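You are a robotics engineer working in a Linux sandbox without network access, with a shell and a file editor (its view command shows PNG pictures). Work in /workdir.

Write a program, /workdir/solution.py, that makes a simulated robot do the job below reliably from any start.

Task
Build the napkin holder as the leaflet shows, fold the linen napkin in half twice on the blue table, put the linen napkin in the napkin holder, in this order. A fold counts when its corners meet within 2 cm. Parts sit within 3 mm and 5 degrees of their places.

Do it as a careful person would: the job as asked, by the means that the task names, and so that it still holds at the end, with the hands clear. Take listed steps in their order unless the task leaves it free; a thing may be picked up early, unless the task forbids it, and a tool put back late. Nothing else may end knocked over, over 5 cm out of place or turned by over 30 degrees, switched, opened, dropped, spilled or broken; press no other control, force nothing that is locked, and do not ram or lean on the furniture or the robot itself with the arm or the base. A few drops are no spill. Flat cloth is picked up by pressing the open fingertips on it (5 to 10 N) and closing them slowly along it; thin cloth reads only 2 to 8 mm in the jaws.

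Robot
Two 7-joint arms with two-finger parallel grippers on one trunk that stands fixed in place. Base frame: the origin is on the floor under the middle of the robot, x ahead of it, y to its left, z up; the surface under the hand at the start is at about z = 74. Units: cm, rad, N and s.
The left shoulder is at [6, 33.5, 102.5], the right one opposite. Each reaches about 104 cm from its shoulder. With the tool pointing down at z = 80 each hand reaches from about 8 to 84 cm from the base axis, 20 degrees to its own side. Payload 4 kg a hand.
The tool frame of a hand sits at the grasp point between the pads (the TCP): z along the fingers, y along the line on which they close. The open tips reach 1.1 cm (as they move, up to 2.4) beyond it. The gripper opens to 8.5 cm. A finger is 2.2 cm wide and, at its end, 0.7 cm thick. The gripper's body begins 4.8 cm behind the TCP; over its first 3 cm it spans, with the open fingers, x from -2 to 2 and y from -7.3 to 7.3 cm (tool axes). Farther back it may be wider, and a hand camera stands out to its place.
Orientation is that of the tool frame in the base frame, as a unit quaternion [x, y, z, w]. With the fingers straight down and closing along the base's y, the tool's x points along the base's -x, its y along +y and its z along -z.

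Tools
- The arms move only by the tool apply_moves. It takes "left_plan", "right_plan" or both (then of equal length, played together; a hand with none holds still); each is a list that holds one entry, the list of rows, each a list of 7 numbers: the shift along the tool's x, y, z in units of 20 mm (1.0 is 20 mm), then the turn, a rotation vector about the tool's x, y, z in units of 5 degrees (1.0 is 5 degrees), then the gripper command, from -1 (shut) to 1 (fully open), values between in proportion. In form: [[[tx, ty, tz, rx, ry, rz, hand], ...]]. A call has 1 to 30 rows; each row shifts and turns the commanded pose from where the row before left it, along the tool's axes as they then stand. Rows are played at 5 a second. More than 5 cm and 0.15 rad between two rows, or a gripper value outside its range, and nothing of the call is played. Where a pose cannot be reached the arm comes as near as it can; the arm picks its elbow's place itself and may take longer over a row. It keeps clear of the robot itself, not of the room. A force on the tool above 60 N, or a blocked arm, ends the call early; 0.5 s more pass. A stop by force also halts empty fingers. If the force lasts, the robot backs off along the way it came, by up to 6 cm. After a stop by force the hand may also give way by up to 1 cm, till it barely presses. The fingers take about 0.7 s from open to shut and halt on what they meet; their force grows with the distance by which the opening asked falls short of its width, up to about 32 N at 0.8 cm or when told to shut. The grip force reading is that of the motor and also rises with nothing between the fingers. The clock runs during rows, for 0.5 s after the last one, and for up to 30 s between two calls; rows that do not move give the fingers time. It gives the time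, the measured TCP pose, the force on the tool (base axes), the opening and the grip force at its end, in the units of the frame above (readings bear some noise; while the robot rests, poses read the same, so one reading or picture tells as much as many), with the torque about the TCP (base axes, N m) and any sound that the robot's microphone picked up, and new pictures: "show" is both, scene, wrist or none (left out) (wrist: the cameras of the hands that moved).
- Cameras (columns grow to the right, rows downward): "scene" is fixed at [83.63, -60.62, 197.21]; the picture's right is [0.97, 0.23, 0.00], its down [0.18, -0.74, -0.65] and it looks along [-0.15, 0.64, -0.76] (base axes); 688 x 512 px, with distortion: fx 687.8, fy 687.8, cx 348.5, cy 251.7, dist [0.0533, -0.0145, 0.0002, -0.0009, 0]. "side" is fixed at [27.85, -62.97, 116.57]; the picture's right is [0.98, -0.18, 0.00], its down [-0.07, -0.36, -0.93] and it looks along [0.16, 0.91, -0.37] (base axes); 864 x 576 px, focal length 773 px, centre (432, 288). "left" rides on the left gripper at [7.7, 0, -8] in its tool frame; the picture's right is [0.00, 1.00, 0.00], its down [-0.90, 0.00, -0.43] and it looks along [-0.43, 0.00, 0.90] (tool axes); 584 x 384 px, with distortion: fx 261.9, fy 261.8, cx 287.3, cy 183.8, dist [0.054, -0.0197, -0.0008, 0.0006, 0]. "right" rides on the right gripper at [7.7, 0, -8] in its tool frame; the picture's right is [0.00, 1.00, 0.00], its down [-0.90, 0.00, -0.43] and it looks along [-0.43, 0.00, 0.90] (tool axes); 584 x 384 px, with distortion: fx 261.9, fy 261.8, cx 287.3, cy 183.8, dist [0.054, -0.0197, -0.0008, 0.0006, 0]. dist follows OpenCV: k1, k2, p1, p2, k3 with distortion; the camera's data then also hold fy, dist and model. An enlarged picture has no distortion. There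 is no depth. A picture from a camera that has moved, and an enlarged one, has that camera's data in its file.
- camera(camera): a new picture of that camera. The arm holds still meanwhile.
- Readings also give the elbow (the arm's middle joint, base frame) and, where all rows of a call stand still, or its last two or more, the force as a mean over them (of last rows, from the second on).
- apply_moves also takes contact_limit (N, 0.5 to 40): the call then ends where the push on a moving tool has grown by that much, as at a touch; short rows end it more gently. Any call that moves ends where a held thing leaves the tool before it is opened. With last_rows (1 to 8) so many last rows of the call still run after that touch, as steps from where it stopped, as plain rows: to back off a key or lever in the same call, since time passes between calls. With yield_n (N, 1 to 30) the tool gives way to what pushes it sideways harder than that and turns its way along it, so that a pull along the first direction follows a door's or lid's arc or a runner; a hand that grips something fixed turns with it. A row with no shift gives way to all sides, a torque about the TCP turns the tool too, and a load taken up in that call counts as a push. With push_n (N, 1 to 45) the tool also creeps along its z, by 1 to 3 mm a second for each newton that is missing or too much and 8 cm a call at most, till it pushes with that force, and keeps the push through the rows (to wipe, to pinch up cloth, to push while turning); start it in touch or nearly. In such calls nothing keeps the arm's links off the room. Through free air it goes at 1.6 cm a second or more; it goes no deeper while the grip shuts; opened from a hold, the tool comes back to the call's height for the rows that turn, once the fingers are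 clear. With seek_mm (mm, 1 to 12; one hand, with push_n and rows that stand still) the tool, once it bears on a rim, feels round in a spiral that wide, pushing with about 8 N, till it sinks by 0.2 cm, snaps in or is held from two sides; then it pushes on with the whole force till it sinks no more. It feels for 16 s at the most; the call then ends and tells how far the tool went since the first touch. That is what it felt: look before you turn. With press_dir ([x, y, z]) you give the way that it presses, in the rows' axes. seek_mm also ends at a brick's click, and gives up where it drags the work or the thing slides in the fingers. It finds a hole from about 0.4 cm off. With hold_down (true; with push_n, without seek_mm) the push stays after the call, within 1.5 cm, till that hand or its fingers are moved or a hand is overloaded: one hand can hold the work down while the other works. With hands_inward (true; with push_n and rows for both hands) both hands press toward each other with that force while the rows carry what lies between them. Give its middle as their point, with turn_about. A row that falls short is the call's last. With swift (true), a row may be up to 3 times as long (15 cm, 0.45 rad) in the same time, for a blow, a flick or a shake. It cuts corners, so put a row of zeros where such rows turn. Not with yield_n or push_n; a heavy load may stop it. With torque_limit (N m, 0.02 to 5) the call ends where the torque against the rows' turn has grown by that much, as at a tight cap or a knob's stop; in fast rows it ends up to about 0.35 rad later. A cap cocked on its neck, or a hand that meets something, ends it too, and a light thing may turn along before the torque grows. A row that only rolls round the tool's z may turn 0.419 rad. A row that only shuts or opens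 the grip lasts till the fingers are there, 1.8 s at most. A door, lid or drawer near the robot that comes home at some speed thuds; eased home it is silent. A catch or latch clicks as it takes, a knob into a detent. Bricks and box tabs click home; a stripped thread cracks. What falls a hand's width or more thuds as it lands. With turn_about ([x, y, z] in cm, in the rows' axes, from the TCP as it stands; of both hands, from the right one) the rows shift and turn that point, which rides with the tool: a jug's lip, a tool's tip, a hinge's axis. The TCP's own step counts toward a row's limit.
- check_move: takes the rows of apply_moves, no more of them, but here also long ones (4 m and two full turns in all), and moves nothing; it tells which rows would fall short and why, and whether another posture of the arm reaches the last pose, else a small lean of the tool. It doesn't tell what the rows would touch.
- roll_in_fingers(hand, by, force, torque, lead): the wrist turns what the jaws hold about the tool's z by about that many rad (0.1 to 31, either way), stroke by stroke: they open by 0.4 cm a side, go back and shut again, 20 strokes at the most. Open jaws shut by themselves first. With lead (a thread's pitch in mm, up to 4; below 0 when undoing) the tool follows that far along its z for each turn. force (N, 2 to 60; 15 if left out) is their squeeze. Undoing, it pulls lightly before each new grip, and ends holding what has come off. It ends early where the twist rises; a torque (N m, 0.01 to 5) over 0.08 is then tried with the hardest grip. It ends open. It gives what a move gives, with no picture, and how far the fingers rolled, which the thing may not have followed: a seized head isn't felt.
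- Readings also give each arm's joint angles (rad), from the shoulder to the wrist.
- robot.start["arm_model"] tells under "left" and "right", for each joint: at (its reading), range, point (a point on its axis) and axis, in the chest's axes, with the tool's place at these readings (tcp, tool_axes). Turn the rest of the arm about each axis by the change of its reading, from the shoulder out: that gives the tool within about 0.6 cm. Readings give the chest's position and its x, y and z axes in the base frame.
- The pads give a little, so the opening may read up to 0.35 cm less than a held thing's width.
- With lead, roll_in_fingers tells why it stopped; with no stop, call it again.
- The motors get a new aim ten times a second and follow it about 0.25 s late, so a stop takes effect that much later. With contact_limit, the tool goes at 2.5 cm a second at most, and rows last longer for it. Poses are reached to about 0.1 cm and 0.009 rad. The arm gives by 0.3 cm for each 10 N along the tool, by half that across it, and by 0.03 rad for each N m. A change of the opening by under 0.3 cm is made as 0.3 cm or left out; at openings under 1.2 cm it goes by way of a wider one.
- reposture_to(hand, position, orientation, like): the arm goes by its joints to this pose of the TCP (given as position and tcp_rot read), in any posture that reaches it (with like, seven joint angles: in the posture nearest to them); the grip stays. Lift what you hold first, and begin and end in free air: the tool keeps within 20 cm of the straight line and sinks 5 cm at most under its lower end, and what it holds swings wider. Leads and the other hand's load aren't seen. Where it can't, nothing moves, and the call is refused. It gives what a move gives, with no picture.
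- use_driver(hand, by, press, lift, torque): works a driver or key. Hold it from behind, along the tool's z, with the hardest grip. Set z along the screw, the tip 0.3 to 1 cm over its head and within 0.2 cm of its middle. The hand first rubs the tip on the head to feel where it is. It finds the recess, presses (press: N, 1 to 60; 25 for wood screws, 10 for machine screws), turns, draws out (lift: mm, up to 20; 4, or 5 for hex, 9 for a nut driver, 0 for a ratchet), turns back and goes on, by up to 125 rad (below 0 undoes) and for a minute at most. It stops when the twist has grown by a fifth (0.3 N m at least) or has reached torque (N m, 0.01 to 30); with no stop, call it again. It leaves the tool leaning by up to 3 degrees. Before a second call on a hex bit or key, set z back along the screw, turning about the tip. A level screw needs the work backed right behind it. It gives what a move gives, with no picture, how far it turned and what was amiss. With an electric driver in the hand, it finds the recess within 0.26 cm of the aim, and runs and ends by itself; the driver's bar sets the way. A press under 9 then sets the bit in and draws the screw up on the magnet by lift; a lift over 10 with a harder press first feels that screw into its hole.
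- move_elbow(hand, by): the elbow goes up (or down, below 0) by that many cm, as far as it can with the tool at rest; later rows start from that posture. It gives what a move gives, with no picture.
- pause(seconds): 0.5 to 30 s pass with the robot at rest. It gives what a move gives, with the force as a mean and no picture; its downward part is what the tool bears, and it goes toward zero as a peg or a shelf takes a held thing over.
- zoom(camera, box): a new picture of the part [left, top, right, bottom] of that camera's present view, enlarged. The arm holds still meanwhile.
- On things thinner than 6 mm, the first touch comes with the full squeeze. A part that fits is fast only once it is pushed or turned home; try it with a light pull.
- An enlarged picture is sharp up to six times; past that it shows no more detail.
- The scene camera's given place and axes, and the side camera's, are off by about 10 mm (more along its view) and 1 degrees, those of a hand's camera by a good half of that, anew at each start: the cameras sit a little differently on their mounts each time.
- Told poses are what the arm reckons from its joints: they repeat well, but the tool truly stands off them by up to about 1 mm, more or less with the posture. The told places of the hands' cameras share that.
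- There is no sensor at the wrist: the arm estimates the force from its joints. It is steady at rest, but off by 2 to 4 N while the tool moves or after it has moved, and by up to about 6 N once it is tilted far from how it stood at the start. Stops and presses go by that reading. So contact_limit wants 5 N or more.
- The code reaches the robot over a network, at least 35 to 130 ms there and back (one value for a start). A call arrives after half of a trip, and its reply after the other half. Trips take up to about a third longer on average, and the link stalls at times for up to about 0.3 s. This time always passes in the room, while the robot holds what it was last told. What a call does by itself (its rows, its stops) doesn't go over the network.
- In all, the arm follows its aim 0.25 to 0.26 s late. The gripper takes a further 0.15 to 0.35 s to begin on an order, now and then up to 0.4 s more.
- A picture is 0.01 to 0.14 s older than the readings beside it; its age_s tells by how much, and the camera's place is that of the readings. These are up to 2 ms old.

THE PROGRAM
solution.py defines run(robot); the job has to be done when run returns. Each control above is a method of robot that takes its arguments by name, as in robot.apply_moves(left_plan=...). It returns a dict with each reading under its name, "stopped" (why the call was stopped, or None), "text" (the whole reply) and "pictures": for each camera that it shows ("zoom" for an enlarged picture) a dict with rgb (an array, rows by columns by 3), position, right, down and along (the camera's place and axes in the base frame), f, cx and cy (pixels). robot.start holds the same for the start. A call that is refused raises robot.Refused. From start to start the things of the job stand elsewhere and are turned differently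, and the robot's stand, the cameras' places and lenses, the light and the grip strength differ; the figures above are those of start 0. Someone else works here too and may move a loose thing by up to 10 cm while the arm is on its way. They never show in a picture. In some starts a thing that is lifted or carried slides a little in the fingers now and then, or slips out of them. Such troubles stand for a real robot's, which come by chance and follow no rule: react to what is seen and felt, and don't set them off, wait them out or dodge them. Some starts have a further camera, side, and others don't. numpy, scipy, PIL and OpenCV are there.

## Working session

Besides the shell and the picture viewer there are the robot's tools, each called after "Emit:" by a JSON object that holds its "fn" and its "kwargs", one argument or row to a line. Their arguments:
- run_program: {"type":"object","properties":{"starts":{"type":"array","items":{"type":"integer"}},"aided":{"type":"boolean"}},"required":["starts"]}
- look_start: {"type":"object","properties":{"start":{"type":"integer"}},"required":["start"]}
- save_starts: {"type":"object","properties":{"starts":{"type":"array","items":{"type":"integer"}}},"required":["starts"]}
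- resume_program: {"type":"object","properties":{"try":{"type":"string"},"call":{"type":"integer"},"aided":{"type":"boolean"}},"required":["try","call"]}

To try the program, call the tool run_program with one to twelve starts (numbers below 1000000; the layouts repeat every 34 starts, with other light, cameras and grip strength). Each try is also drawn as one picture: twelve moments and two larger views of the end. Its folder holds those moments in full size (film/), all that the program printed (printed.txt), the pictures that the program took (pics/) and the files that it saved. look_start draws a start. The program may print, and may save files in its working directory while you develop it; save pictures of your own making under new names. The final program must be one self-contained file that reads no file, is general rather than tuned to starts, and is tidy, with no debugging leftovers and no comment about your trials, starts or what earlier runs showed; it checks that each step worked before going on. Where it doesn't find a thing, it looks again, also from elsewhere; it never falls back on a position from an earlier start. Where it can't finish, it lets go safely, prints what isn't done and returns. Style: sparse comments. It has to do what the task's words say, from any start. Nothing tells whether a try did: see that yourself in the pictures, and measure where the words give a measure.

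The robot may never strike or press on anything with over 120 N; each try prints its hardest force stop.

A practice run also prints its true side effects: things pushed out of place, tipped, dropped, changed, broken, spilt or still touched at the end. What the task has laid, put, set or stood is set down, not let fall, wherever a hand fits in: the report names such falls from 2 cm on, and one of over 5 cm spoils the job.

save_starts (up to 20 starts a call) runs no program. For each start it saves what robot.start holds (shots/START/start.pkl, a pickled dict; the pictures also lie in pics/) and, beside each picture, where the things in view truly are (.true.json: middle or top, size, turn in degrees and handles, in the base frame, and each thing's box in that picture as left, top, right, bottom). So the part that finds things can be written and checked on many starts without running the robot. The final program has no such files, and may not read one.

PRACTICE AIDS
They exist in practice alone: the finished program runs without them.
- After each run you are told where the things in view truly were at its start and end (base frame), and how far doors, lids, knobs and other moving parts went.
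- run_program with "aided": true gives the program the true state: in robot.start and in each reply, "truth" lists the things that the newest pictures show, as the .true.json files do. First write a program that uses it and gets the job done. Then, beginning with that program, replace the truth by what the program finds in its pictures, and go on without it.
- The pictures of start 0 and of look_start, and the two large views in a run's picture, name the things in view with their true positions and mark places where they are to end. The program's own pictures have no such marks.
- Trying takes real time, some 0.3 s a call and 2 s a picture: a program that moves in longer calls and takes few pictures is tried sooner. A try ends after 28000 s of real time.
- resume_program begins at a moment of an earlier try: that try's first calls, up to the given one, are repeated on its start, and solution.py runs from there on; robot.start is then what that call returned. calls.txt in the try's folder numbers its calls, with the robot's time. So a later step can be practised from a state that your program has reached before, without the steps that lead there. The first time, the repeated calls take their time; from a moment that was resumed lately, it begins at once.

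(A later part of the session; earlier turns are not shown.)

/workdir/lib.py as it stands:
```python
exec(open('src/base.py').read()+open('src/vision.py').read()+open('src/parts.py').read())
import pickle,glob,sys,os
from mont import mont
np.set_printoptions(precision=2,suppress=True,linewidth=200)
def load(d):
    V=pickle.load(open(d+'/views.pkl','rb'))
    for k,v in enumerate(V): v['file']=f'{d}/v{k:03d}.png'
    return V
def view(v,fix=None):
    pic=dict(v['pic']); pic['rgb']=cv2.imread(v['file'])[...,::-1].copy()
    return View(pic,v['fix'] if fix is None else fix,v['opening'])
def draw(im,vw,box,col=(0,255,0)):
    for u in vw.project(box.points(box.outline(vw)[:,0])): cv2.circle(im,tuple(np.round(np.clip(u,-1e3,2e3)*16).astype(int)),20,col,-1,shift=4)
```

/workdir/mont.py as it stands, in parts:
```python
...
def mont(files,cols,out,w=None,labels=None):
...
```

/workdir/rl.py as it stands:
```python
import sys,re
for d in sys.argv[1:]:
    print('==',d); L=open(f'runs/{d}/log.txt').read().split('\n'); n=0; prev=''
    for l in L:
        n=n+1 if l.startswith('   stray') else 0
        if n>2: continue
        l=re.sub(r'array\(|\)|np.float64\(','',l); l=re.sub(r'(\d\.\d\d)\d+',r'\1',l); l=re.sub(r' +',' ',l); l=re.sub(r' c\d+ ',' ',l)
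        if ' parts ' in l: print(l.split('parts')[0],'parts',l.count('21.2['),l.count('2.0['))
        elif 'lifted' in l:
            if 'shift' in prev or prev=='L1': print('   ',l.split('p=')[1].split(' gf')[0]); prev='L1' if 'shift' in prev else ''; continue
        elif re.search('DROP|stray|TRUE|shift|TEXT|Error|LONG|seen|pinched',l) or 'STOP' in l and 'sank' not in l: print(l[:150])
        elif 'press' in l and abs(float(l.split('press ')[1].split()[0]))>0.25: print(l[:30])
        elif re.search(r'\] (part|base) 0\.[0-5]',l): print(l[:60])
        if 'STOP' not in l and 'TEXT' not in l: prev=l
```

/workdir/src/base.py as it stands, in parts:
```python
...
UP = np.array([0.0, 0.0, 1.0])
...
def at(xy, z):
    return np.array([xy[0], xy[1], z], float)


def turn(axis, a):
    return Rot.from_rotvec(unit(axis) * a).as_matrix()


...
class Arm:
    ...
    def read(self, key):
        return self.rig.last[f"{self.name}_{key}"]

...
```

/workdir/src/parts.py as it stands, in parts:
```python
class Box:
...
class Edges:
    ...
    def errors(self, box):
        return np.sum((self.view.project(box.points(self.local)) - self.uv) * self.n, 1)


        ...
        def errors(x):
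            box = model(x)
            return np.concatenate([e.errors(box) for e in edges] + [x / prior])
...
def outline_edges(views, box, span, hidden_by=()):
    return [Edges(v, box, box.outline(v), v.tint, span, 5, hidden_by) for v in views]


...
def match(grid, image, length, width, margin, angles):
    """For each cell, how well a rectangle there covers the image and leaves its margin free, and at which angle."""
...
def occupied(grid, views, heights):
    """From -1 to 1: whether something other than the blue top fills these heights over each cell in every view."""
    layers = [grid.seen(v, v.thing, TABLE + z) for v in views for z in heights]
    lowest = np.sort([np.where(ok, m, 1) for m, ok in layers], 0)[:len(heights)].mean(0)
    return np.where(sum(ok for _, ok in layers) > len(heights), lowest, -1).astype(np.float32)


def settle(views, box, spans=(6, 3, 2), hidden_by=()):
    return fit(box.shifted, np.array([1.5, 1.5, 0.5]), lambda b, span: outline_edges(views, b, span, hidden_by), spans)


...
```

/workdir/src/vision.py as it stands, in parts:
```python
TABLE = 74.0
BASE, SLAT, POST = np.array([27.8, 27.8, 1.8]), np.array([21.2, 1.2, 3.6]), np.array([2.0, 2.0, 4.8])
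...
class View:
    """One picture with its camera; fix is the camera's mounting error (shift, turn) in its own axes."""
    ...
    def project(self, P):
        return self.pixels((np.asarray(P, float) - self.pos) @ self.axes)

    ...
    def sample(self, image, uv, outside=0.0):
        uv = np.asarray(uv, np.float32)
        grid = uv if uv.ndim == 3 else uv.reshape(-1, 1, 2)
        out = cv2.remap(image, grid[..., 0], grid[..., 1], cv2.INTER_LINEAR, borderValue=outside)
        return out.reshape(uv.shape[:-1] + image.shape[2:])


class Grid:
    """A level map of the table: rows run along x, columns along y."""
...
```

View /workdir/v/m.png

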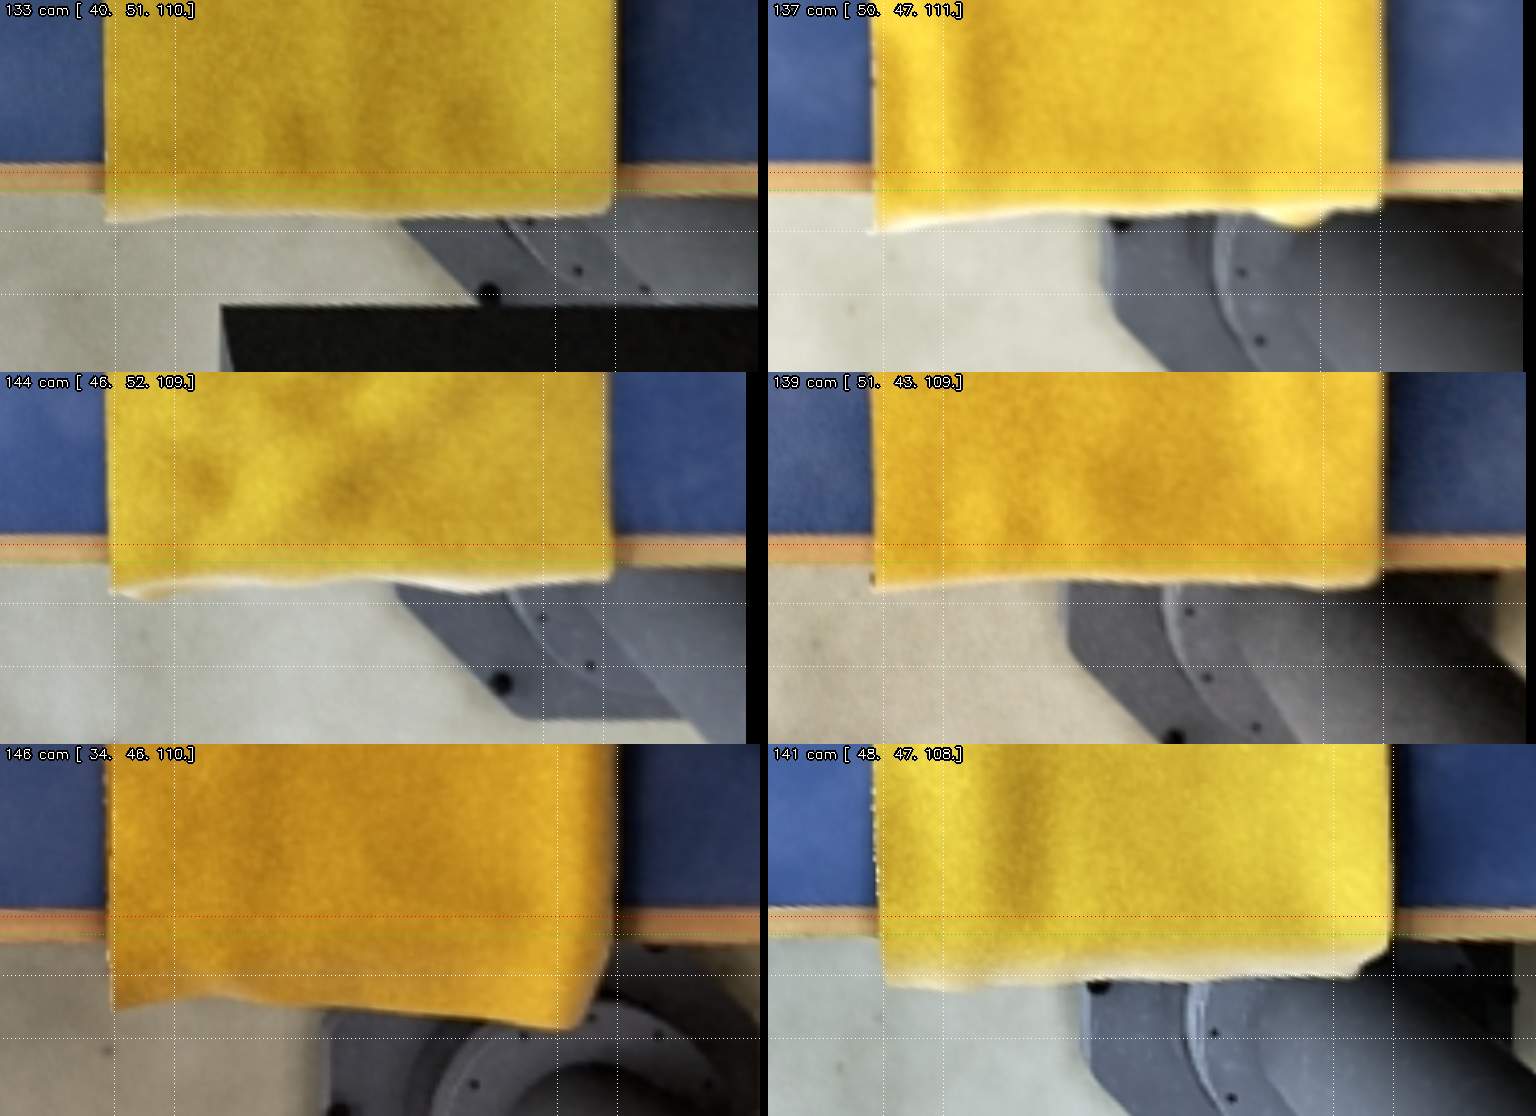

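```bash
cd /workdir; sed -n 1,60p src/build.py; grep -n "def " src/build.py | tail -32
```

```text
ASIDE = np.array([26.0, -34.0, 108.0]), down(-2.5)


def hand_points(p, R, width, dense=False):
    """Points on the fingers, the gripper's body, the camera and the wrist."""
    y, tip = width / 2, tip_reach(width)
    half = [(x, y + dy, tip - dz) for x in (-1.1, 0, 1.1) for dy, dz in ((0, 0), (0.7, 0), (0.9, 1.5), (1.2, 3.2))]
    half += [(x, b, z) for x in (-2, 2) for b, z in ((y + 3.6, tip - 5), (6.3 + width / 8.5, -5.5), (6.3 + width / 8.5, -7.8))]
    half += [(10.5, 3, -7), (10.5, 3, -12), (5, 3, -6.5)] + [(x, b, z) for x, b in ((6, 0), (4, 4), (0, 6), (-4, 4), (-6, 0)) for z in (-14, -22)]
    if dense:
        half += [(x, b, z) for x in (-2, 2) for b in (1, 2.5, 4, 5.5) for z in (-4, -5.5, -7, -8.5)]
        half += [(x, b, z) for x, b in ((-4, 0), (-3.5, 2), (-2.5, 4)) for z in np.arange(-18, -9, 1.5)]
    return p + np.array(half + [(x, -b, z) for x, b, z in half]) @ R.T


class Builder:
    """Puts the slats and posts into the base with the left hand."""

    def __init__(self, rig):
        self.rig, self.arm = rig, rig.left
        self.base = self.room = self.held = self.origin = self.open = None
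        self.loose, self.filled, self.uncovered = [], [], False
        self.chance = np.random.default_rng(0)

    def free_sockets(self, size):
        return [s for s in (GROOVES if size is SLAT else HOLES) if s not in self.filled]

    def seat(self, socket, base=None):
        base = base or self.base
        size, sunk = (POST, 1.2) if all(socket) else (SLAT, 0.9)
        return Box(size, base.points(at(socket, (BASE[2] + size[2]) / 2 - sunk)), base.axes @ turn(UP, 0 if socket[1] else QUARTER))

    def seated(self, base=None):
        return [self.seat(s, base) for s in self.filled]

    def view_from(self, arm, p, yaw, tilt=(0, 0)):
        rise = [(at(arm.p, 92), None)] if arm.p[2] < 90 else []
        arm.width = 8.5 if arm.p[2] >= 90 else arm.width
        arm.via(rise + [(p, down(yaw, tilt))])
        return arm.look()

    def circle(self, arm, centre, yaws):
        """Views of the base from different sides, heights and leans."""
        plan = zip(yaws, (96, 101, 95, 99), (6, -6, 7, -7), (0.0, -0.25, 0.1, -0.15))
        return [self.view_from(arm, at(centre + perp(heading(yaw)) * side - heading(yaw) * lean * 20, z), yaw, heading(yaw) * lean) for yaw, z, side, lean in plan]

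    def survey(self):
        stations = [((50, 26, 102), -4.7), ((56, 45, 104), -3.1), ((48, 72, 102), -1.5), ((42, 58, 102), -0.1), ((44, 38, 102), -0.7)]
        if dist(self.arm.p, stations[0][0]) > dist(self.arm.p, stations[-2][0]):
            stations.reverse()
        return [self.view_from(self.arm, p, yaw) for p, yaw in stations]

    def get_bearings(self):
        left, right = self.rig.left, self.rig.right
        first = [right.look()]
        for p, yaw in (((40, 10, 108), -0.1), ((50, -2, 108), -4.4), (None, None)):
            self.base = spot_base(first)
            if self.base or p is None:
78:    def find_parts(self, views):
90:    def find_base(self, views):
99:    def refit_base(self, views, spans=(5, 3, 2)):
103:        def edges(base, span):
111:    def held_box(self, held=None):
116:    def tool_for(held, box):
120:    def cost(self, held, box, width, others, least=-0.35):
132:    def goals(self, held):
141:    def plan(self, parts):
163:    def travel(self, p, R):
170:    def arrive(self, p, R):
176:    def take(self, part, box, held):
209:    def holding(self):
214:    def put_in(self):
235:    def insert(self, socket, goal):
254:    def press_home(self, socket, part, goal):
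272:    def set_down(self, box):
283:    def slide_base(self, offset, moves):
300:    def look_at_holder(self, arm):
310:    def make_room(self):
324:    def build(self):
339:    def recover(self, size, missed):
361:def grip_height(height, lean):
369:    def __init__(self, builder):
373:    def grasps(self, box, tip_over):
395:    def plan(self, box, tip_over):
412:    def rise(self, z):
415:    def ferry(self, p, R, z):
421:    def move(self, box, tip_over, held, opening, goal):
452:    def nudge(self, box):
457:        def space(shift):
474:    def rescue(self, box, views):
```

```bash
cd /workdir; python3 sumry.py 062 s | cut -c1-420; python3 rl.py 062_start144 | head -70 | cut -c1-140
```

```text
106 lane 25.058841705322266 34 lane 25.08201026916504 34. lane 25.144227981567383 34 v30:0.25 S v36:0.44 v38:0.97 v41:0.51 v42:0.44 v43:0.43 v47:0.26 v49:0.25 v50:0.19 v51:0.19 v53:0.19 v55:0.19 v57:0.18
111 lane 29.14433479309082 34. lane 29.31306266784668 34. lane 29.26046371459961 34. lane 29.25010108947754 34. Tr4 v31:0.24 S !a pinch c/0.0/8.51 v34:0.26 S v40:0.42 v42:0.38 S v48:0.58 v50:0.78 D v52:0.90 v55:0.50 v56:0.44 v57:0.43 v61:0.25 v63:0.25 v64:0.19
113 lane 23.146535873413086 34 lane 23.16350746154785 34. lane 23.087196350097656 34 lane 23.0869083404541 34.4 v39:0.23 S !not carri/0.0/8.53 v42:0.23 S v48:0.47 v50:0.37 S v56:0.52 v58:0.77 D !not carri/0.17/0.04 v61:0.77 D v63:0.83 D v65:0.85 D v67:0.90 D v69:0.92 v72:0.52 !the first/8.53/2.12 v75:0.52 S v80:0.50 v82:0.90 v85:0.53 !the first/8.53/2.12 Tl6 Tl6 Tl6 Tl6 Tl6 Tl6
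116 lane 28.631425857543945 29 lane 28.725149154663086 29 lane 28.690757751464844 29 v30:0.24 S v36:0.36 v38:0.38 S Tr4 v60:0.57 v62:0.83 D v64:0.92 v67:0.50 v68:0.44 v72:0.25 v74:0.25 v75:0.19 v76:0.19
120 lane 28.490461349487305 34 lane 28.458602905273438 34 lane 28.459712982177734 34 Tr4 Tr4 Tr4 Tr4 Tr4 v52:0.22 S v58:0.22 v60:0.31 S v67:0.41 !not carri/0.0/0.24 v70:0.24 S !a pinch c/0.0/8.52 v73:0.23 S v80:0.40 v82:0.69 D v84:0.74 S v90:0.77 v92:0.82 D
133 lane 30.70280647277832 24. lane 30.90983772277832 24. Tr4 Tr4 Tr4 Tr4 Tr4 Tr4 Tr4 v51:0.22 S v56:0.55 v58:0.61 D v60:0.89 D !not carri/0.2/0.0 v63:0.89 Tl v66:0.51 v67:0.44 v68:0.44 v69:0.44 v71:0.44 v73:0.44 v75:0.44 v77:0.44 !the napki/8.05/8.05 Tl6 Tl6 Tl6 Tl6 Tl6 Tl6
137 lane 26.843923568725586 34 lane 26.84169578552246 34. Tr4 Tr4 Tr4 Tr4 Tr4 Tr4 Tr4 v41:0.24 S v47:0.43 v49:0.70 D v51:0.72 D !a pinch c/0.2/0.0 v54:0.70 D v57:0.78 S v66:0.51 v68:0.80 D v70:0.89 D v72:0.92 v75:0.51 v76:0.44 v77:0.44 v78:0.44 v80:0.44 v82:0.44 v84:0.44 v86:0.44 !the napki/8.04/8.0 Tl6 Tl6 Tl6 Tl6
139 lane 22.876602172851562 34 lane 22.854907989501953 34 lane 22.845632553100586 34 Tr4 Tr4 Tr4 Tr4 Tr4 Tr4 Tr4 Tr4 v31:0.23 S v37:0.46 v39:0.98 v42:0.52 v43:0.45 v44:0.45 v45:0.45 v49:0.25 v51:0.25 v52:0.19
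141 lane 26.03721809387207 34. lane 26.014781951904297 34 lane 26.00604248046875 34. Tr4 Tr4 Tr4 Tr4 Tr4 Tr4 Tr4 Tr4 Tr4 Tr4 v41:0.18 S v48:0.77 v50:0.78 D v52:0.91 v55:0.52 v56:0.45 v60:0.26 v62:0.26 v63:0.19 v64:0.19 v66:0.19 v68:0.18 v69:0.18
144 lane 35.21880340576172 29. lane 32.27420234680176 29. v56:0.31 v86:0.18 S v93:0.38 v95:0.63 S v101:0.36 v103:0.86 D v105:0.90 v108:0.50 v109:0.43 v110:0.43 v111:0.43 v112:0.43 v114:0.43 v115:0.43 v116:0.43 !the napki/8.0/8.03 Tl6 Tl6 Tl6 Tl6 Tl6 Tl6
146 lane 25.80687141418457 29. lane 25.906391143798828 29 v32:0.20 S v38:0.37 v40:0.90 v43:0.51 v44:0.44 v45:0.44 v46:0.43 v50:0.26 v52:0.26 v53:0.19 v55:0.19 v57:0.18 v59:0.18 v61:0.16 v62:0.18 v64:0.18 !the napki/7.96/8.0 Tl6 Tl6 Tl6 Tl6
153 lane 28.478681564331055 29 lane 28.63551902770996 29. lane 28.56817054748535 29. lane 28.579246520996094 29 v30:0.22 S !a pinch c/0.0/8.52 v33:0.24 S v38:0.48 v41:0.79 D v43:0.92 v46:0.51 v47:0.44 v48:0.44 v49:0.44 v53:0.26 v55:0.26 v56:0.19 v57:0.19
== 062_start144
[38s v13]  parts 3 3
 TRUE corner post [39.3, 68.2, 76.4] -81.0 0
 STOP stopped in row 3 (left hand: the held thing left the tool; the commanded pose is now the measured one
[228s v33]  parts 0 1
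 TRUE corner post [39.3, 68.2, 76.4] -81.0 0
 stray 0.81 0.63 0.63 [39.4 68.22 76.37] [-0. -0.02 1. ]
 stray 0.76 0.57 0.61 [71.16 56.29 77.67] [ 0.08 -0.36 0.93]
 STOP stopped in row 5 (left hand: the held thing left the tool; the commanded pose is now the measured one
[274s v43]  parts 0 1
 TRUE corner post [39.3, 68.2, 76.4] -81.0 0
 stray 0.76 0.59 0.61 [39.39 68.23 76.32] [-0. -0.02 1. ]
 stray 0.69 0.51 0.60 [71.87 56.57 76.83] [ 0.14 -0.42 0.9 ]
[335s v54]  parts 0 0
 TRUE corner post [39.3, 68.2, 76.4] -81.0 0
 stray 0.79 0.62 0.64 [39.42 68.21 76.28] [ 0.02 -0.01 1. ]
 stray 0.67 0.49 0.60 [71.45 56.48 77.31] [ 0.16 -0.39 0.91]
[345s v56] seen area 0.30 M [46.08 72.93] a 0.46 size 21.21 24.96 hidden 0 K [[49.3,72.6,74.3],[56.0,71.7,74.9],[52.5,61.8,74.1],[31.3,79.6,
[355s v56] pinched l [44.97 75.95 74.16] lean 0.00 F 7.6 w 0.33
[376s v61]  parts 0 0
 TRUE corner post [39.3, 68.2, 76.4] -81.0 0
[403s v70]  parts 0 0
 TRUE corner post [39.3, 68.2, 76.4] -81.0 0
 stray 0.74 0.74 0.65 [ 66.07 -10.75 74.34] [-0.67 -0.74 -0.08]
 stray 0.70 0.52 0.61 [69.92 55.29 78.78] [-0.42 -0.08 0.91]
[403s v70] shift True [ 66.13 -10.7 75. ] [45.5 41. 76.4] 5.6 (3.12, [ 0.8 , -0.01] (3.12, [-0.77, 0.01]
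    [ 63.55 -10.53 76.72] F=[ 4.9 -0.5 2.2] w=0.0
    [ 63.55 -10.53 76.72] F=[ 4.9 -0.5 2.2] w=0.0
[469s v79]  parts 0 1
[540s v86] seen area 0.17 M [46.68 83.59] a -0.26 size 13.67 23.02 hidden 0 K [[46.1,80.8,74.0],[48.1,78.9,74.5],[51.3,73.0,74.1],[40.7,83.9
[551s v86] pinched l [44.99 74.71 74.14] lean 0.00 F 7.0 w 0.2
[608s v93] seen area 0.37 M [60.77 54.52] a -0.76 size 25.40 31.55 hidden 81 K [[60.2,32.1,74.5],[46.5,48.2,74.1],[63.7,74.5,74.1],[45.5,50.
[617s v93] pinched l [45.23 53.82 74.14] lean 0.00 F 7.0 w 0.12
[646s v95] seen area 0.63 M [55.11 45.35] a 0.21 size 29.73 32.31 hidden 12 K [[58.3,33.2,74.5],[45.1,28.0,74.1],[37.6,56.8,74.1],[62.5,62.2
[655s v95] pinched l [46.34 57.37 74.14] lean 0.00 F 7.2 w 0.16
[708s v101] seen area 0.36 M [61.41 56.01] a 0.64 size 24.33 29.28 hidden 40 K [[61.3,34.5,76.6],[43.0,60.7,74.1],[65.5,62.3,74.1],[57.7,48.
[722s v101] pinched l [45.93 60.86 74.09] lean 0.00 F 8.4 w 0.36
[747s v103] seen area 0.86 M [49.01 49.7 ] a 0.08 size 32.54 35.96 hidden 0 K [[63.3,33.2,74.1],[61.2,66.9,74.2],[31.3,66.3,74.1],[36.3,31.7
[762s v103] pinched r [38.24 33.91 74.27] lean 0.14 F 7.7 w 0.2 l [34.06 65.09 74.09] lean 0.00 F 7.9 w 0.2
[784s v105] seen area 0.89 M [49.26 49.63] a 0.00 size 32.70 36.13 hidden 0 K [[33.2,32.0,74.1],[33.2,66.8,74.1],[63.3,67.5,76.5],[63.2,33.1
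[795s v105] pinched r [51.19 34.69 74.55] lean 0.41 F 9.0 w 0.16 l [51.27 66.4 74.05] lean 0.00 F 7.9 w 0.2
[825s v108] seen area 0.49 M [49.71 43.48] a -0.01 size 36.37 17.95 hidden 0 F1 near [-0.3 0.1 0.1] far [-0.7 0.3 0. ] z [74.2 74.1 74.1 74.
[841s v109] seen area 0.43 M [45.52 43.34] a -0.01 size 31.59 17.96 hidden 91 F1 near [-0.1 0.2 0. ] far [-0.8 0.4 0. ] z [71.7 71.7 74.1 74
[867s v110] seen area 0.43 M [45.52 43.35] a -0.01 size 31.61 17.98 hidden 91 F1 near [-0.1 0.3 0. ] far [-0.8 0.4 0. ] z [71.7 71.7 74.1 74
[896s v111] seen area 0.43 M [45.51 43.36] a -0.01 size 31.59 17.91 hidden 92 F1 near [-0.1 0.2 0. ] far [-0.8 0.4 0. ] z [71.7 71.7 74.1 74
[924s v112] seen area 0.43 M [45.51 43.39] a -0.01 size 31.60 17.96 hidden 92 F1 near [-0.1 0.2 0.1] far [-0.8 0.4 0. ] z [71.8 71.7 74.1 74
[970s v114] seen area 0.43 M [45.52 43.28] a -0.00 size 31.52 17.96 hidden 91 F1 near [-1.1 0.6 -0.5] far [-0.7 0.4 0. ] z [72.8 73.3 74.1 7
[998s v115] seen area 0.43 M [45.5 43.33] a -0.00 size 31.45 17.85 hidden 91 F1 near [-1.1 0.6 -0.5] far [-0.7 0.4 0. ] z [72.8 73.3 74.1 74
[1024s v116] seen area 0.43 M [45.52 43.27] a -0.00 size 31.50 17.98 hidden 92 F1 near [-1.1 0.6 -0.5] far [-0.7 0.4 0. ] z [72.9 73.4 74.1 
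 TEXT left hand out of reach, approached as far as the arm can: row 2 (row 2: joint 6 at its end (1 is at the shoulder; short by 1.7 cm and 
 TEXT left hand out of reach, approached as far as the arm can: row 1 (row 1: joint 6 at its end (1 is at the shoulder; short by 3.7 cm and 
 TEXT left hand out of reach, approached as far as the arm can: row 1 (row 1: joint 6 at its end (1 is at the shoulder; short by 4.7 cm and 
 TEXT left hand out of reach, approached as far as the arm can: row 1 (row 1: joint 6 at its end (1 is at the shoulder; short by 4.7 cm and 
 TEXT left hand out of reach, approached as far as the arm can: row 1 (row 1: joint 6 at its end (1 is at the shoulder; short by 4.7 cm and 
 TEXT left hand out of reach, approached as far as the arm can: row 1 (row 1: joint 6 at its end (1 is at the shoulder; short by 4.7 cm and 
```

```bash
cd /workdir; sed -n 60,110p src/build.py; sed -n 205,362p src/build.py; cat src/stray.py
```

```text
            if self.base or p is None:
                break
            first.append(self.view_from(right, p, yaw))
        if not self.base:
            raise Trouble("the holder's base was not found")
        centre = self.base.centre[:2]
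        theirs = first + self.circle(right, centre, (-0.2, -1.4, -2.5, -3.4))
        right.go(*ASIDE)
        survey = self.survey()
        ours = self.circle(left, centre, (-4.7, -3.6, -2.4, -1.4))
        self.base, fixes, share = calibrate([ours + survey, theirs], spot_base(ours[-2:] + theirs[-2:]) or self.base)
        dbg('cal', self, share, fixes)
        if share < 0.6:
            raise Trouble("the cameras could not be checked against the base")
        left.fix, right.fix = fixes
        self.room = Room(survey + ours + theirs)
        self.find_parts(survey)

    def find_parts(self, views):
        grid = self.room.grid
        allowed = self.room.top & ~grid.fill(self.base.footprint(), 0.3)
        blue = np.any([(m < -0.5) & ok for m, ok in (grid.seen(v, v.thing, TABLE) for v in views)], 0)
        self.loose, self.open = [], grid.depth(allowed & blue)
        for size in (SLAT, POST):
            if self.free_sockets(size):
                for box in spot_parts(grid, views, allowed, size, np.eye(3))[:len(self.free_sockets(size))]:
                    self.loose.append(box)
                    allowed &= ~grid.fill(box.footprint(), 0.8)
        dbg('parts', self)

    def find_base(self, views):
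        before, rough = self.base, spot_base(views)
        if rough:
            self.base = rough.shifted((0, 0, wrap(rough.yaw - before.yaw, QUARTER) - (rough.yaw - before.yaw)))
            if self.refit_base(views, (18, 10, 5, 3, 2)):
                return True
        self.base = before
        return self.refit_base(views, (10, 5, 3, 2))

    def refit_base(self, views, spans=(5, 3, 2)):
        hidden = self.seated() + ([self.held_box()] if self.held else [])
        sockets = self.free_sockets(SLAT) + self.free_sockets(POST)

        def edges(base, span):
            return base_edges(views, base, span, sockets, hidden) if sockets else holder_edges(views, base, self.seated(base), span)
        base, share = fit(self.base.shifted, np.array([1, 1, 0.05]), edges, spans)
        dbg('base', self, base, share)
        if share > 0.6:
            self.base = base
        return share > 0.6

        arm.go(arm.p + UP * 7.5, step=2.5)
        dbg('lifted', self)
        return True

    def holding(self):
        if self.held and abs(self.arm.opening - self.held.size[1]) > 0.35:
            self.held = None
        return self.held is not None

    def put_in(self):
        arm = self.arm
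        for _ in range(3):
            goals = self.goals(self.held) if self.holding() else []
            if not goals:
                return False
            roll = arm.unwound(arm.p, arm.R)
            _, socket, goal = min(goals, key=lambda g: g[0] + 0.1 * abs(arm.unwound(*self.tool_for(self.held, g[2])) - roll))
            p, R = self.tool_for(self.held, goal)
            aside = at(unit(self.base.centre[:2] - goal.centre[:2]) * 4 + unit(R[:2, 0]) * 3, 0) if goal.size is SLAT else 0
            self.travel(p + UP * 7 + aside, R)
            if not self.holding():
                return False
            yaw = goal.yaw - self.base.yaw
            if self.refit_base([arm.look()]):
                goal = self.seat(socket)
                return self.insert(socket, goal.shifted((0, 0, self.base.yaw + yaw - goal.yaw)))
            arm.go(at(self.base.centre * 0.6 + arm.p * 0.4, 102))
            self.find_base([arm.look()])
        return False

    def insert(self, socket, goal):
        arm = self.arm
        p, R = self.tool_for(self.held, goal)
        sunk = BASE_TOP - goal.centre[2] + goal.size[2] / 2
        arm.go(p + UP * 7, R)
        self.arrive(p + UP * 3.2, R)
        dbg('hover', self, goal)
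        if not self.holding():
            return False
        arm.via([(p + UP * (sunk + 0.3), R)] + [(p + UP * z, R) for z in np.arange(sunk + 0.1, -0.2, -0.21)], step=0.45, contact_limit=12)
        dbg('seek', self, goal)
        if arm.p[2] - p[2] > sunk - 0.35 and self.holding():
            arm.push(10, seek_mm=3.5)
            dbg('seek', self, goal)
        if arm.p[2] - p[2] > sunk - 0.3 or not self.holding():
            arm.go(p + UP * 7, step=2)
            return False
        return self.press_home(socket, self.held_box(), goal)

    def press_home(self, socket, part, goal):
        """Lets go, and presses with the shut fingertips, whose height then tells whether the part is home."""
        arm, R = self.arm, self.arm.R
        arm.go(arm.p + UP * 0.1, width=goal.size[1] + 0.9)
        self.held = None
        lowest = R[:, 2] * tip_reach(0) + R[:, 0] * np.clip(-R[2, 0] * 8, -0.9, 0.9)
        p = at(part.centre, goal.centre[2] + goal.size[2] / 2) - lowest
        arm.via([(arm.p + UP * 3.2, None), (p + UP * 2.2, R)])
        arm.go(p + UP * 1.4, R, width=0)
        arm.go(p - UP * 0.9, R, step=0.3, contact_limit=7)
        arm.push(20)
        proud = arm.p[2] - p[2]
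        dbg('press', self, goal, proud)
        arm.go(arm.p + UP * 5)
        if abs(proud) < 0.3:
            self.filled.append(socket)
        return abs(proud) < 0.3

    def set_down(self, box):
        arm = self.arm
        p, R = self.tool_for(self.held, box)
        self.travel(p + UP * 7.5, R)
        arm.go(p + UP * 3, R)
        arm.go(p - UP * 0.6, R, step=0.4, contact_limit=9)
        arm.grip(box.size[1] + 1.6, rows=3)
        self.held = None
        arm.go(arm.p + UP * 7)
        self.loose.append(box)

    def slide_base(self, offset, moves):
        """Pushes on the base's left side with the open fingertips, this far from its middle, through these level moves."""
        arm, base = self.arm, self.base
        skew = wrap(base.yaw, QUARTER)
        R, out = down(skew - QUARTER), at(heading(skew + QUARTER), 0)
        p = at(base.centre[:2] + heading(skew) * offset, TABLE + 0.6 + tip_reach(8.5)) + out * (BASE[1] / 2 + 1.2)
        held = Box(BASE, R.T @ (base.centre - p), R.T @ base.axes)
        arm.width = 8.5
        self.travel(p + out * 2.3 + UP * 8, R)
        arm.go(p + out * 2.3, R, step=2)
        arm.via([(p, R)] + [self.tool_for(held, base.shifted(move)) for move in moves], step=0.5, spin=0.03, contact_limit=15)
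        dbg('pushed', self, offset, moves[-1], arm.force)
        arm.via([(arm.p + (0, 1.5, z), None) for z in (0, 12)])
        self.base = base.shifted(moves[-1])
        if not self.look_at_holder(arm)[1]:
            raise Trouble("the holder was not found again")

    def look_at_holder(self, arm):
        """A view of the holder from above, and whether the holder was found in it."""
        arm.width = 8.5
        for yaw in (-2.2, -1.6, -3.0, -4.2):
            arm.via([raised(arm, 90), overhead(arm, self.base.centre[:2], 40, yaw)])
            view = arm.look()
            if self.find_base([view]):
                return view, True
        return view, False

    def make_room(self):
        """Sets the holder square at the table's right edge, so that the right hand can work beside it."""
        for _ in range(3):
            skew, corners = wrap(self.base.yaw, QUARTER), self.base.footprint()
            room = corners[:, 1].min() - self.room.right + 0.2
            shift = min(corners[:, 1].max() - 17, room)
            if abs(skew) > 0.17 and room > -4:
                lever = heading(skew) * math.copysign(9.4, skew)
                self.slide_base(math.copysign(7.5, skew), [at(spun(lever, a) - lever, a) for a in -skew * np.linspace(0.2, 1, 5)])
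            elif shift > 1.5:
                self.slide_base(0, [np.array([0, -shift, -skew * min(1, shift / 4)])])
            else:
                return

    def build(self):
        self.get_bearings()
        for _ in range(22):
            size = SLAT if self.free_sockets(SLAT) else POST
            if not self.free_sockets(size):
                return
            plan = self.plan([b for b in self.loose if b.size is size])
            taken = plan and self.take(*plan)
            if not (taken and self.put_in()):
                dbg('failed', self)
                if self.holding():
                    self.set_down(self.origin)
                self.recover(size, plan[0] if plan and not taken else None)
        raise Trouble("the holder is not complete")

    def recover(self, size, missed):
        """Looks at everything again, and brings out a part that has fallen, stands awkwardly or is hidden."""
        views = self.survey() + self.circle(self.arm, self.base.centre[:2], (-4.7, -3.6, -2.4, -1.4))
        self.find_base(views[-4:])
        self.find_parts(views)
        ours, known = [b for b in self.loose if b.size is size], self.loose + self.seated()
        lacking = len(ours) < len(self.free_sockets(size))
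        score, stray = spot_stray(self.room, views, size, self.base, known, self.arm.shoulder) if lacking else (0, None)
        awkward = [b for b in ours if missed and dist(b.centre, missed.centre) < 1] if self.plan(ours) else ours
        # A doubtful sighting is tried only when a look under the napkin has brought nothing.
        if score > (0.72 if self.uncovered and not ours else 0.96):
            self.uncovered = False
            Rescuer(self).rescue(stray, views)
        elif awkward:
            self.loose.remove(awkward[0])
            Rescuer(self).rescue(awkward[0], views)
        elif not ours:
            self.uncovered = True
            Folder(self).move_aside()
            self.find_parts(self.survey())


def grip_height(height, lean):
    """Where a fingertip that leans by this much takes a thing of this height."""


def contrast(view, size, wood):
    """From -1 to 1: slats are paler than their ground; posts are darker than the base, and neither blue nor yellow."""
    level = view.rgb[..., 1:].mean(2).astype(np.uint8)
    ground = cv2.medianBlur(level, 81) + 8.0
    if size is SLAT:
        return np.clip(np.log((level + 8.0) / ground) / 0.25, -1, 1).astype(np.float32)
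    dark = (0.75 - level / np.maximum(ground, wood)) / 0.1
    return np.clip(np.min([dark, view.thing, (0.64 - view.warm) / 0.08, (view.light - 35) / 20], 0), -0.3, 1).astype(np.float32)


def spot_stray(room, views, size, base, known, shoulder):
    """The score and the place of the likeliest part other than the known ones, in any attitude on the table or the base."""
    grid, found = room.grid, []
    wood = np.median([v.sample(v.rgb[..., 1:].mean(2), v.project(base.centre)) for v in views if v.sample(v.free, v.project(base.centre))])
    images = [contrast(v, size, wood) for v in views]
    for v, image in zip(views, images):
        for box in known:
            cv2.fillConvexPoly(image, cv2.convexHull(v.project(box.corners()).astype(np.int32)), 0)

    def edges(box, span):
        return [Edges(v, box, box.outline(v, True), v.colour, span, 0.7, known) for v in views]
    allowed = room.top & (room.leaflet_gap(np.dstack([grid.xy, np.full(room.top.shape, TABLE)])) > 1.5) | grid.fill(base.footprint(), 1)
    allowed &= (np.linalg.norm(grid.xy - shoulder[:2], axis=2) < 75) & (grid.xy[..., 0] < room.foot[0] + 3)
    floors = (TABLE, BASE_TOP, BASE_TOP + 1.4, BASE_TOP + 2.8) if size is SLAT else (TABLE, BASE_TOP)
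    for floor, axes in itertools.product(floors, (np.eye(3), turn((1, 0, 0) if size is SLAT else (0, 1, 0), QUARTER))):
        extent = np.abs(axes) @ size
        layers = [grid.seen(v, image, floor + extent[2]) for v, image in zip(views, images)]
        top = sum(m * ok for m, ok in layers) / np.maximum(sum(ok for _, ok in layers), 2).astype(np.float32)
        score, angle = match(grid, top, extent[0], extent[1], 0.8, np.arange(0, math.pi, 0.1 if extent[0] < 10 else 0.04))
        score[~allowed] = 0
        for _ in range(2 if size is SLAT else 4):
            k = np.unravel_index(np.argmax(score), score.shape)
            if score[k] < 0.25:
                break
            rough = Box(size, at(grid.xy[k], floor + extent[2] / 2), turn(UP, angle[k]) @ axes)
            box, share = fit(rough.moved, np.array([1, 1, 0.4, 0.15, 0.15, 0.3]), edges, (6, 4, 3, 2, 2))
            if all(np.median(o.gap(box.spine())) > 0.2 for o in known):
                found.append((share + 0.3 * min(score[k], 0.8) - 0.15 * max(0, TABLE - box.corners()[:, 2].min()), box, share, score[k], rough))
            score[grid.fill(rough.footprint(), 1.5)] = 0
    found.sort(key=lambda f: -f[0])
    dbg('strays', None, found)
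    return found[0][:2] if found else (0, None)
```

```bash
cd /workdir; grep -n "" runs/062_start144/log.txt | sed -E 's/ +/ /g' | sed -n '/228s/,/540s/p' | cut -c1-170 | grep -v "stray\|SEEK" | head -70; cat > t24.py <<'EOF'
exec(open('lib.py').read())
V=load('runs/062_start144'); tiles=[];labs=[]
for k in list(range(9,14))+list(range(29,34))+list(range(57,62)):
    vw=view(V[k]); u=vw.project(np.array([39.3,68.2,76.4]))
    if 20<u[0]<560 and 20<u[1]<360:
        im=cv2.copyMakeBorder(vw.rgb[...,::-1],60,60,60,60,0); x,y=u.astype(int); tiles.append(cv2.resize(im[y:y+120,x:x+120],None,fx=2.5,fy=2.5)); labs.append(str(k))
mont(tiles,6,'v/m.png',None,labs)
EOF
python3 t24.py
```

```text
41:[228s c140 v33] base 0.87 err [-0.07 0.03 0. ] 0 tilt 0/0.0
42:[228s c140 v33] parts 2.0[50.26 41.32 76.4 ]
43: TRUE corner post [39.3, 68.2, 76.4] -81.0 0
47:[236s c142 v34] part 0.89 err [0.05 0.12 0. ] -1 tilt 0/0.0
48:[242s c146 v34] lifted L p=[50.18 41.42 87.15] F=[ 0.8 0.1 -0.1] w=2.0 gf=39.5
49: STOP stopped in row 5 (left hand): the held thing left the tool; the commanded pose is now the measured one
50:[243s c147 v34] failed 
51:[274s c165 v43] base 0.90 err [-0.05 0.03 0. ] 0 tilt 0/0.0
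52:[274s c165 v43] parts 2.0[51.57 34.64 76.4 ]
53: TRUE corner post [39.3, 68.2, 76.4] -81.0 0
57:[282s c167 v44] part 0.89 err [-0.08 -0.03 0. ] -1 tilt 0/0.0
58:[288s c171 v44] lifted L p=[51.46 34.71 87.22] F=[ 1.3 1.4 -1.3] w=2.0 gf=39.8
59:[291s c173 v45] base 1.00 err [-0.02 0.05 0. ] 0 tilt 0/0.0
60:[293s c176 v45] hover [ 0.06 -0.01 3.21] lean 0.00 L p=[57.87 4.96 83.53] F=[ 1.4 -0.1 1.1] w=2.0 gf=39.8
61:[296s c177 v45] seek [ 0.06 -0.02 0.39] L p=[57.86 4.95 80.71] F=[0.8 3.1 9.4] w=2.0 gf=39.5
62:[303s c182 v45] press -0.05 L p=[57.97 4.96 81.79] F=[-3.1 4.8 19.5] w=0.0 gf=29.7
63:[304s c183 v45] failed 
64:[335s c201 v54] base 0.88 err [-0.07 0.04 0. ] 0 tilt 0/0.0
65:[335s c201 v54] parts 
66: TRUE corner post [39.3, 68.2, 76.4] -81.0 0
70:lane 35.21880340576172 29.37398523985244 [44.93 16.54 74.9 ] 0.06 Fri Dec 25 23:44:26 2026
71:[345s c205 v56] seen area 0.309 M [46.08 72.93] a 0.46 size 21.21 24.96 hidden 0 K [[49.3,72.6,74.3],[56.0,71.7,74.9],[52.5,61.8,74.1],[31.3,79.6,74.2]] pairs 6.8 10.5
72:[355s c209 v56] pinched l [44.97 75.95 74.16] lean 0.00 F 7.6 w 0.33
73:[376s c222 v61] parts 
74: TRUE corner post [39.3, 68.2, 76.4] -81.0 0
75:[376s c222 v61] failed 
76:[403s c240 v70] base 0.89 err [-0.07 0.07 0. ] 0 tilt 0/0.0
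77:[403s c240 v70] parts 
78: TRUE corner post [39.3, 68.2, 76.4] -81.0 0
82:[403s c240 v70] shift True [ 66.13 -10.7 75. ] [45.5 41. 76.4] 5.6 (3.129784600174779, array([ 0.8 , -0.01])) (3.129784600174779, array([-0.77, 0.01]))
83:[422s c247 v70] lifted L p=[ 63.55 -10.53 76.72] F=[ 4.9 -0.5 2.2] w=0.0 gf=31.6
84:[422s c247 v70] lifted L p=[ 63.55 -10.53 76.72] F=[ 4.9 -0.5 2.2] w=0.0 gf=31.6
85:[429s c250 v70] nudge [ 66.13 -10.7 75. ] [-1.53 3.7 0. ]
86:[440s c257 v70] failed 
87:[469s c275 v79] base 0.89 err [-0.08 0.05 0. ] 0 tilt 0/0.0
88:[469s c275 v79] parts 2.0[39.31 68.17 76.4 ]
89:[477s c277 v80] part 0.87 err [ 0.1 -0.1 0. ] -1 tilt 0/0.0
90:[482s c281 v80] lifted L p=[39.33 68.12 87.25] F=[ 1.1 -0.7 -1.3] w=2.0 gf=39.8
91:[485s c283 v81] base 1.00 err [ 0.03 -0.15 0. ] 1 tilt 0/0.0
92:[487s c285 v81] hover [-0.04 0.02 3.19] lean 0.00 L p=[56.35 29.28 83.48] F=[-0.1 1.2 -0.2] w=2.0 gf=40.1
93:[490s c286 v81] seek [ 0.03 -0.03 0.04] L p=[56.43 29.26 80.33] F=[0.4 1.6 1.6] w=2.0 gf=39.2
94:[497s c291 v81] press -0.07 L p=[56.64 29.24 81.77] F=[-3. 2.3 19.2] w=0.0 gf=30.2
95:[507s c295 v81] pushed 0 [ 0. -11.22 -0.06] [1.2 1. 0.4]
96:[511s c298 v82] base 0.82 err [-0.04 0.01 0. ] 0 tilt 0/0.0
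97:[518s c301 v82] pushed 0 [ 0. -10.52 -0.06] [ 1.6 -0.8 -0.4]
98:[522s c304 v83] base 0.85 err [0.01 0.03 0. ] 0 tilt 0/0.0
99:[531s c307 v83] pushed 0 [ 0. -10.02 -0.06] [ 0.8 -0.2 0.4]
100:[535s c310 v84] base 0.88 err [0.02 0.02 0. ] 0 tilt 0/0.0
101:lane 32.27420234680176 29.37398523985244 [45.12 13.62 74.9 ] 0.06 Fri Dec 25 23:48:05 2026
102:[540s c314 v86] seen area 0.177 M [46.68 83.59] a -0.26 size 13.67 23.02 hidden 0 K [[46.1,80.8,74.0],[48.1,78.9,74.5],[51.3,73.0,74.1],[40.7,83.9,74.1]] pairs 2.8 6.
```

View /workdir/v/m.png

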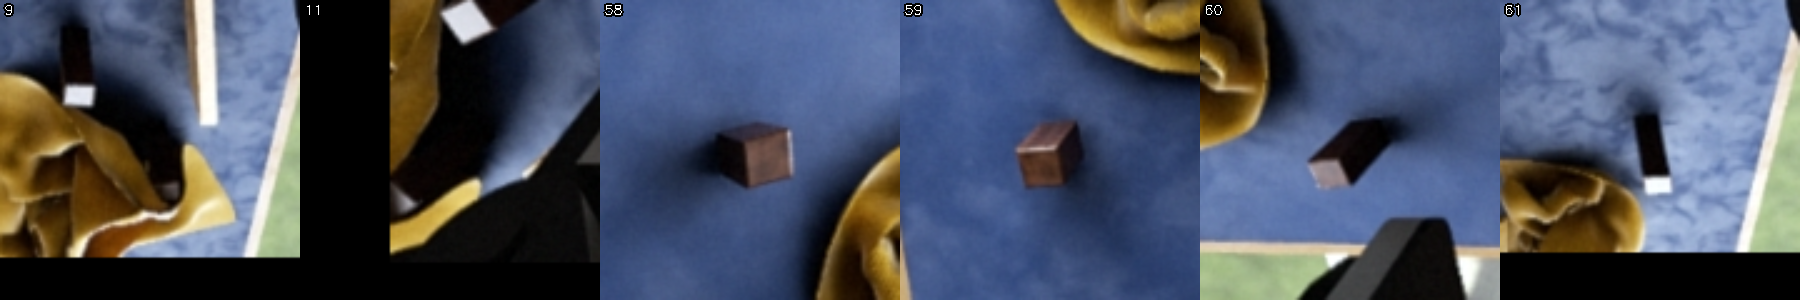

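```bash
cd /workdir; for d in runs/062_start*; do echo "$(basename $d): $(grep -E 'pushed' $d/log.txt | sed -E 's/.*pushed //; s/ +/ /g' | tr '\n' ';')"; done | cut -c1-260; grep -h "TEXT right" runs/062_start1{39,41}/log.txt | head -3 | cut -c1-420; cat > t25.py <<'EOF'
exec(open('lib.py').read())
V=load('runs/062_start144')
def view(v):
    pic=dict(v['pic']); pic['rgb']=cv2.imread(v['file'])[...,::-1].copy()
    return View(pic,v['fix'],v['opening'],v['cast'])
grid=Grid((14,-22),(96,112),0.3)
for ks in (range(57,62),range(62,71),range(71,80)):
    views=[view(V[k]) for k in ks]
    size=POST; extent=size
    filled=occupied(grid,views,np.linspace(0.3,4.4,3))
    score,angle=match(grid,filled,2,2,0.8,np.arange(0,math.pi,0.1))
    m=np.linalg.norm(grid.xy-(39.3,68.2),axis=2)<2
    k=np.unravel_index(np.argmax(score*m),score.shape)
    box=Box(size,at(grid.xy[k],TABLE+2.4),turn(UP,angle[k])); box,share=settle(views,box)
    print(ks,score[k],share,box.centre,[ [round(float(v.sample(v.thing,v.project(np.array([[39.3,68.2,74+z]])))[0]),1) for z in (0.3,2.3,4.4)] for v in views if v.sample(v.free,v.project(np.array([[39.3,68.2,76.]])))[0]>0.5])
    print([(e.count,len(e.uv),int(np.sum(np.abs(e.errors(box))<1.5))) for e in outline_edges(views,box,2)])
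EOF
python3 t25.py
```

```text
062_start106: -7.5 [-0.28 -2.28 0.24] [ 2.2 5.6 -0.4];
062_start111: 0 [ 0. -4.04 -0.06] [ 0.2 0.6 -0.8];0 [ 0. -2.5 -0.03] [-1.5 10. 1.5];
062_start113: -7.5 [-0.52 -3.07 0.33] [1.1 6.8 0.7];
062_start116: 7.5 [ 0.16 -1.73 -0.19] [-0.8 2.8 2.9];
062_start120: 0 [ 0. -10.48 0.03] [ 0.8 -0.4 0.1];0 [ 0. -9.25 0.02] [ 1.7 -0.5 0.1];0 [ 0. -7.88 0.02] [0. 0.1 0.5];
062_start133: 0 [ 0. -9.32 -0.07] [0.3 1.7 0.5];0 [ 0. -7.79 -0.05] [ 0.1 -0.9 1.1];0 [ 0. -6.58 -0.05] [-0.2 -0.1 1.3];
062_start137: 0 [ 0. -8.66 -0.13] [ 2.4 -0.4 4.4];0 [ 0. -8. -0.11] [1.7 0.1 0.8];0 [ 0. -7.37 -0.11] [1.5 1.2 4.3];
062_start139: 7.5 [ 0.22 -2.03 -0.22] [-1.8 8.3 3.6];0 [ 0. -4.94 -0.06] [0. 7.5 2. ];
062_start141: -7.5 [-0.46 -2.89 0.31] [-0.4 3.1 -0.4];0 [ 0. -5.38 0.06] [ 0.7 -2.2 -1.3];0 [ 0. -4.66 0.05] [ 0.3 -0.5 -0.8];
062_start144: 0 [ 0. -11.22 -0.06] [1.2 1. 0.4];0 [ 0. -10.52 -0.06] [ 1.6 -0.8 -0.4];0 [ 0. -10.02 -0.06] [ 0.8 -0.2 0.4];
062_start146: 0 [ 0. -8.59 0.02] [ 0.4 -0.7 0.7];0 [ 0. -7.2 0.02] [ 1.4 -0.4 -0.3];0 [ 0. -6.36 0.01] [ 0.7 -0.3 0.7];
062_start153: -7.5 [-0.22 -2.03 0.22] [-2.2 3.7 -0.3];
   TEXT right hand out of reach, approached as far as the arm can: row 6 (row 6: joint 4 at its end (1 is at the shoulder); short by 4.3 cm and 0.035 rad) [-0.3   0.22  0.41  1.58 -0.09  1.35 -2.42] [ 0.81  1.19  0.12  0.04 -0.12  1.91  2.17] [ 38.38  56.18 105.72] [53.5  16.7  97.76] ['circle:674', 'view_from:668', 'via:172', 'move:204']
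   TEXT right hand out of reach, approached as far as the arm can: row 10 (row 10: joint 4 at its end (1 is at the shoulder); short by 1.1 cm and 0.105 rad) [-0.3   0.22  0.41  1.58 -0.09  1.35 -2.42] [ 0.65  1.21  0.37  0.04 -0.41  1.96  0.19] [ 38.39  56.17 105.73] [59.26  8.53 95.98] ['circle:674', 'view_from:668', 'via:172', 'move:204']
   TEXT right hand out of reach, approached as far as the arm can: row 1 (row 1: joint 4 at its end (1 is at the shoulder); short by 2.1 cm and 0.14 rad) [-0.3   0.22  0.41  1.58 -0.09  1.35 -2.42] [ 0.65  1.22  0.37  0.04 -0.41  1.95  0.17] [ 38.38  56.18 105.73] [59.31  8.53 95.88] ['circle:674', 'view_from:668', 'via:172', 'move:204']
range(57, 62) 0.5984624 1.0 [39.33 68.19 76.4 ] [[1.0, 1.0, 1.0], [1.0, 1.0, 1.0], [1.0, 1.0, 1.0], [1.0, 1.0, -0.3]]
[(0, 0, 0), (38, 38, 38), (38, 38, 38), (30, 30, 30), (38, 38, 38)]
range(62, 71) 0.65958434 0.9724137931034482 [39.32 68.18 76.4 ] [[1.0, 1.0, -0.6], [1.0, 1.0, 1.0], [1.0, 1.0, 1.0], [1.0, 1.0, 1.0]]
[(38, 38, 38), (31, 31, 31), (38, 38, 38), (38, 35, 35), (0, 0, 0), (0, 0, 0), (0, 0, 0), (0, 0, 0), (0, 0, 0)]
range(71, 80) 1.2953339 0.9814814814814815 [39.31 68.17 76.4 ] [[1.0, 1.0, 1.0], [1.0, 1.0, 1.0], [1.0, 1.0, 1.0]]
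[(0, 0, 0), (33, 33, 33), (38, 38, 38), (38, 37, 37), (0, 0, 0), (0, 0, 0), (0, 0, 0), (0, 0, 0), (0, 0, 0)]
```

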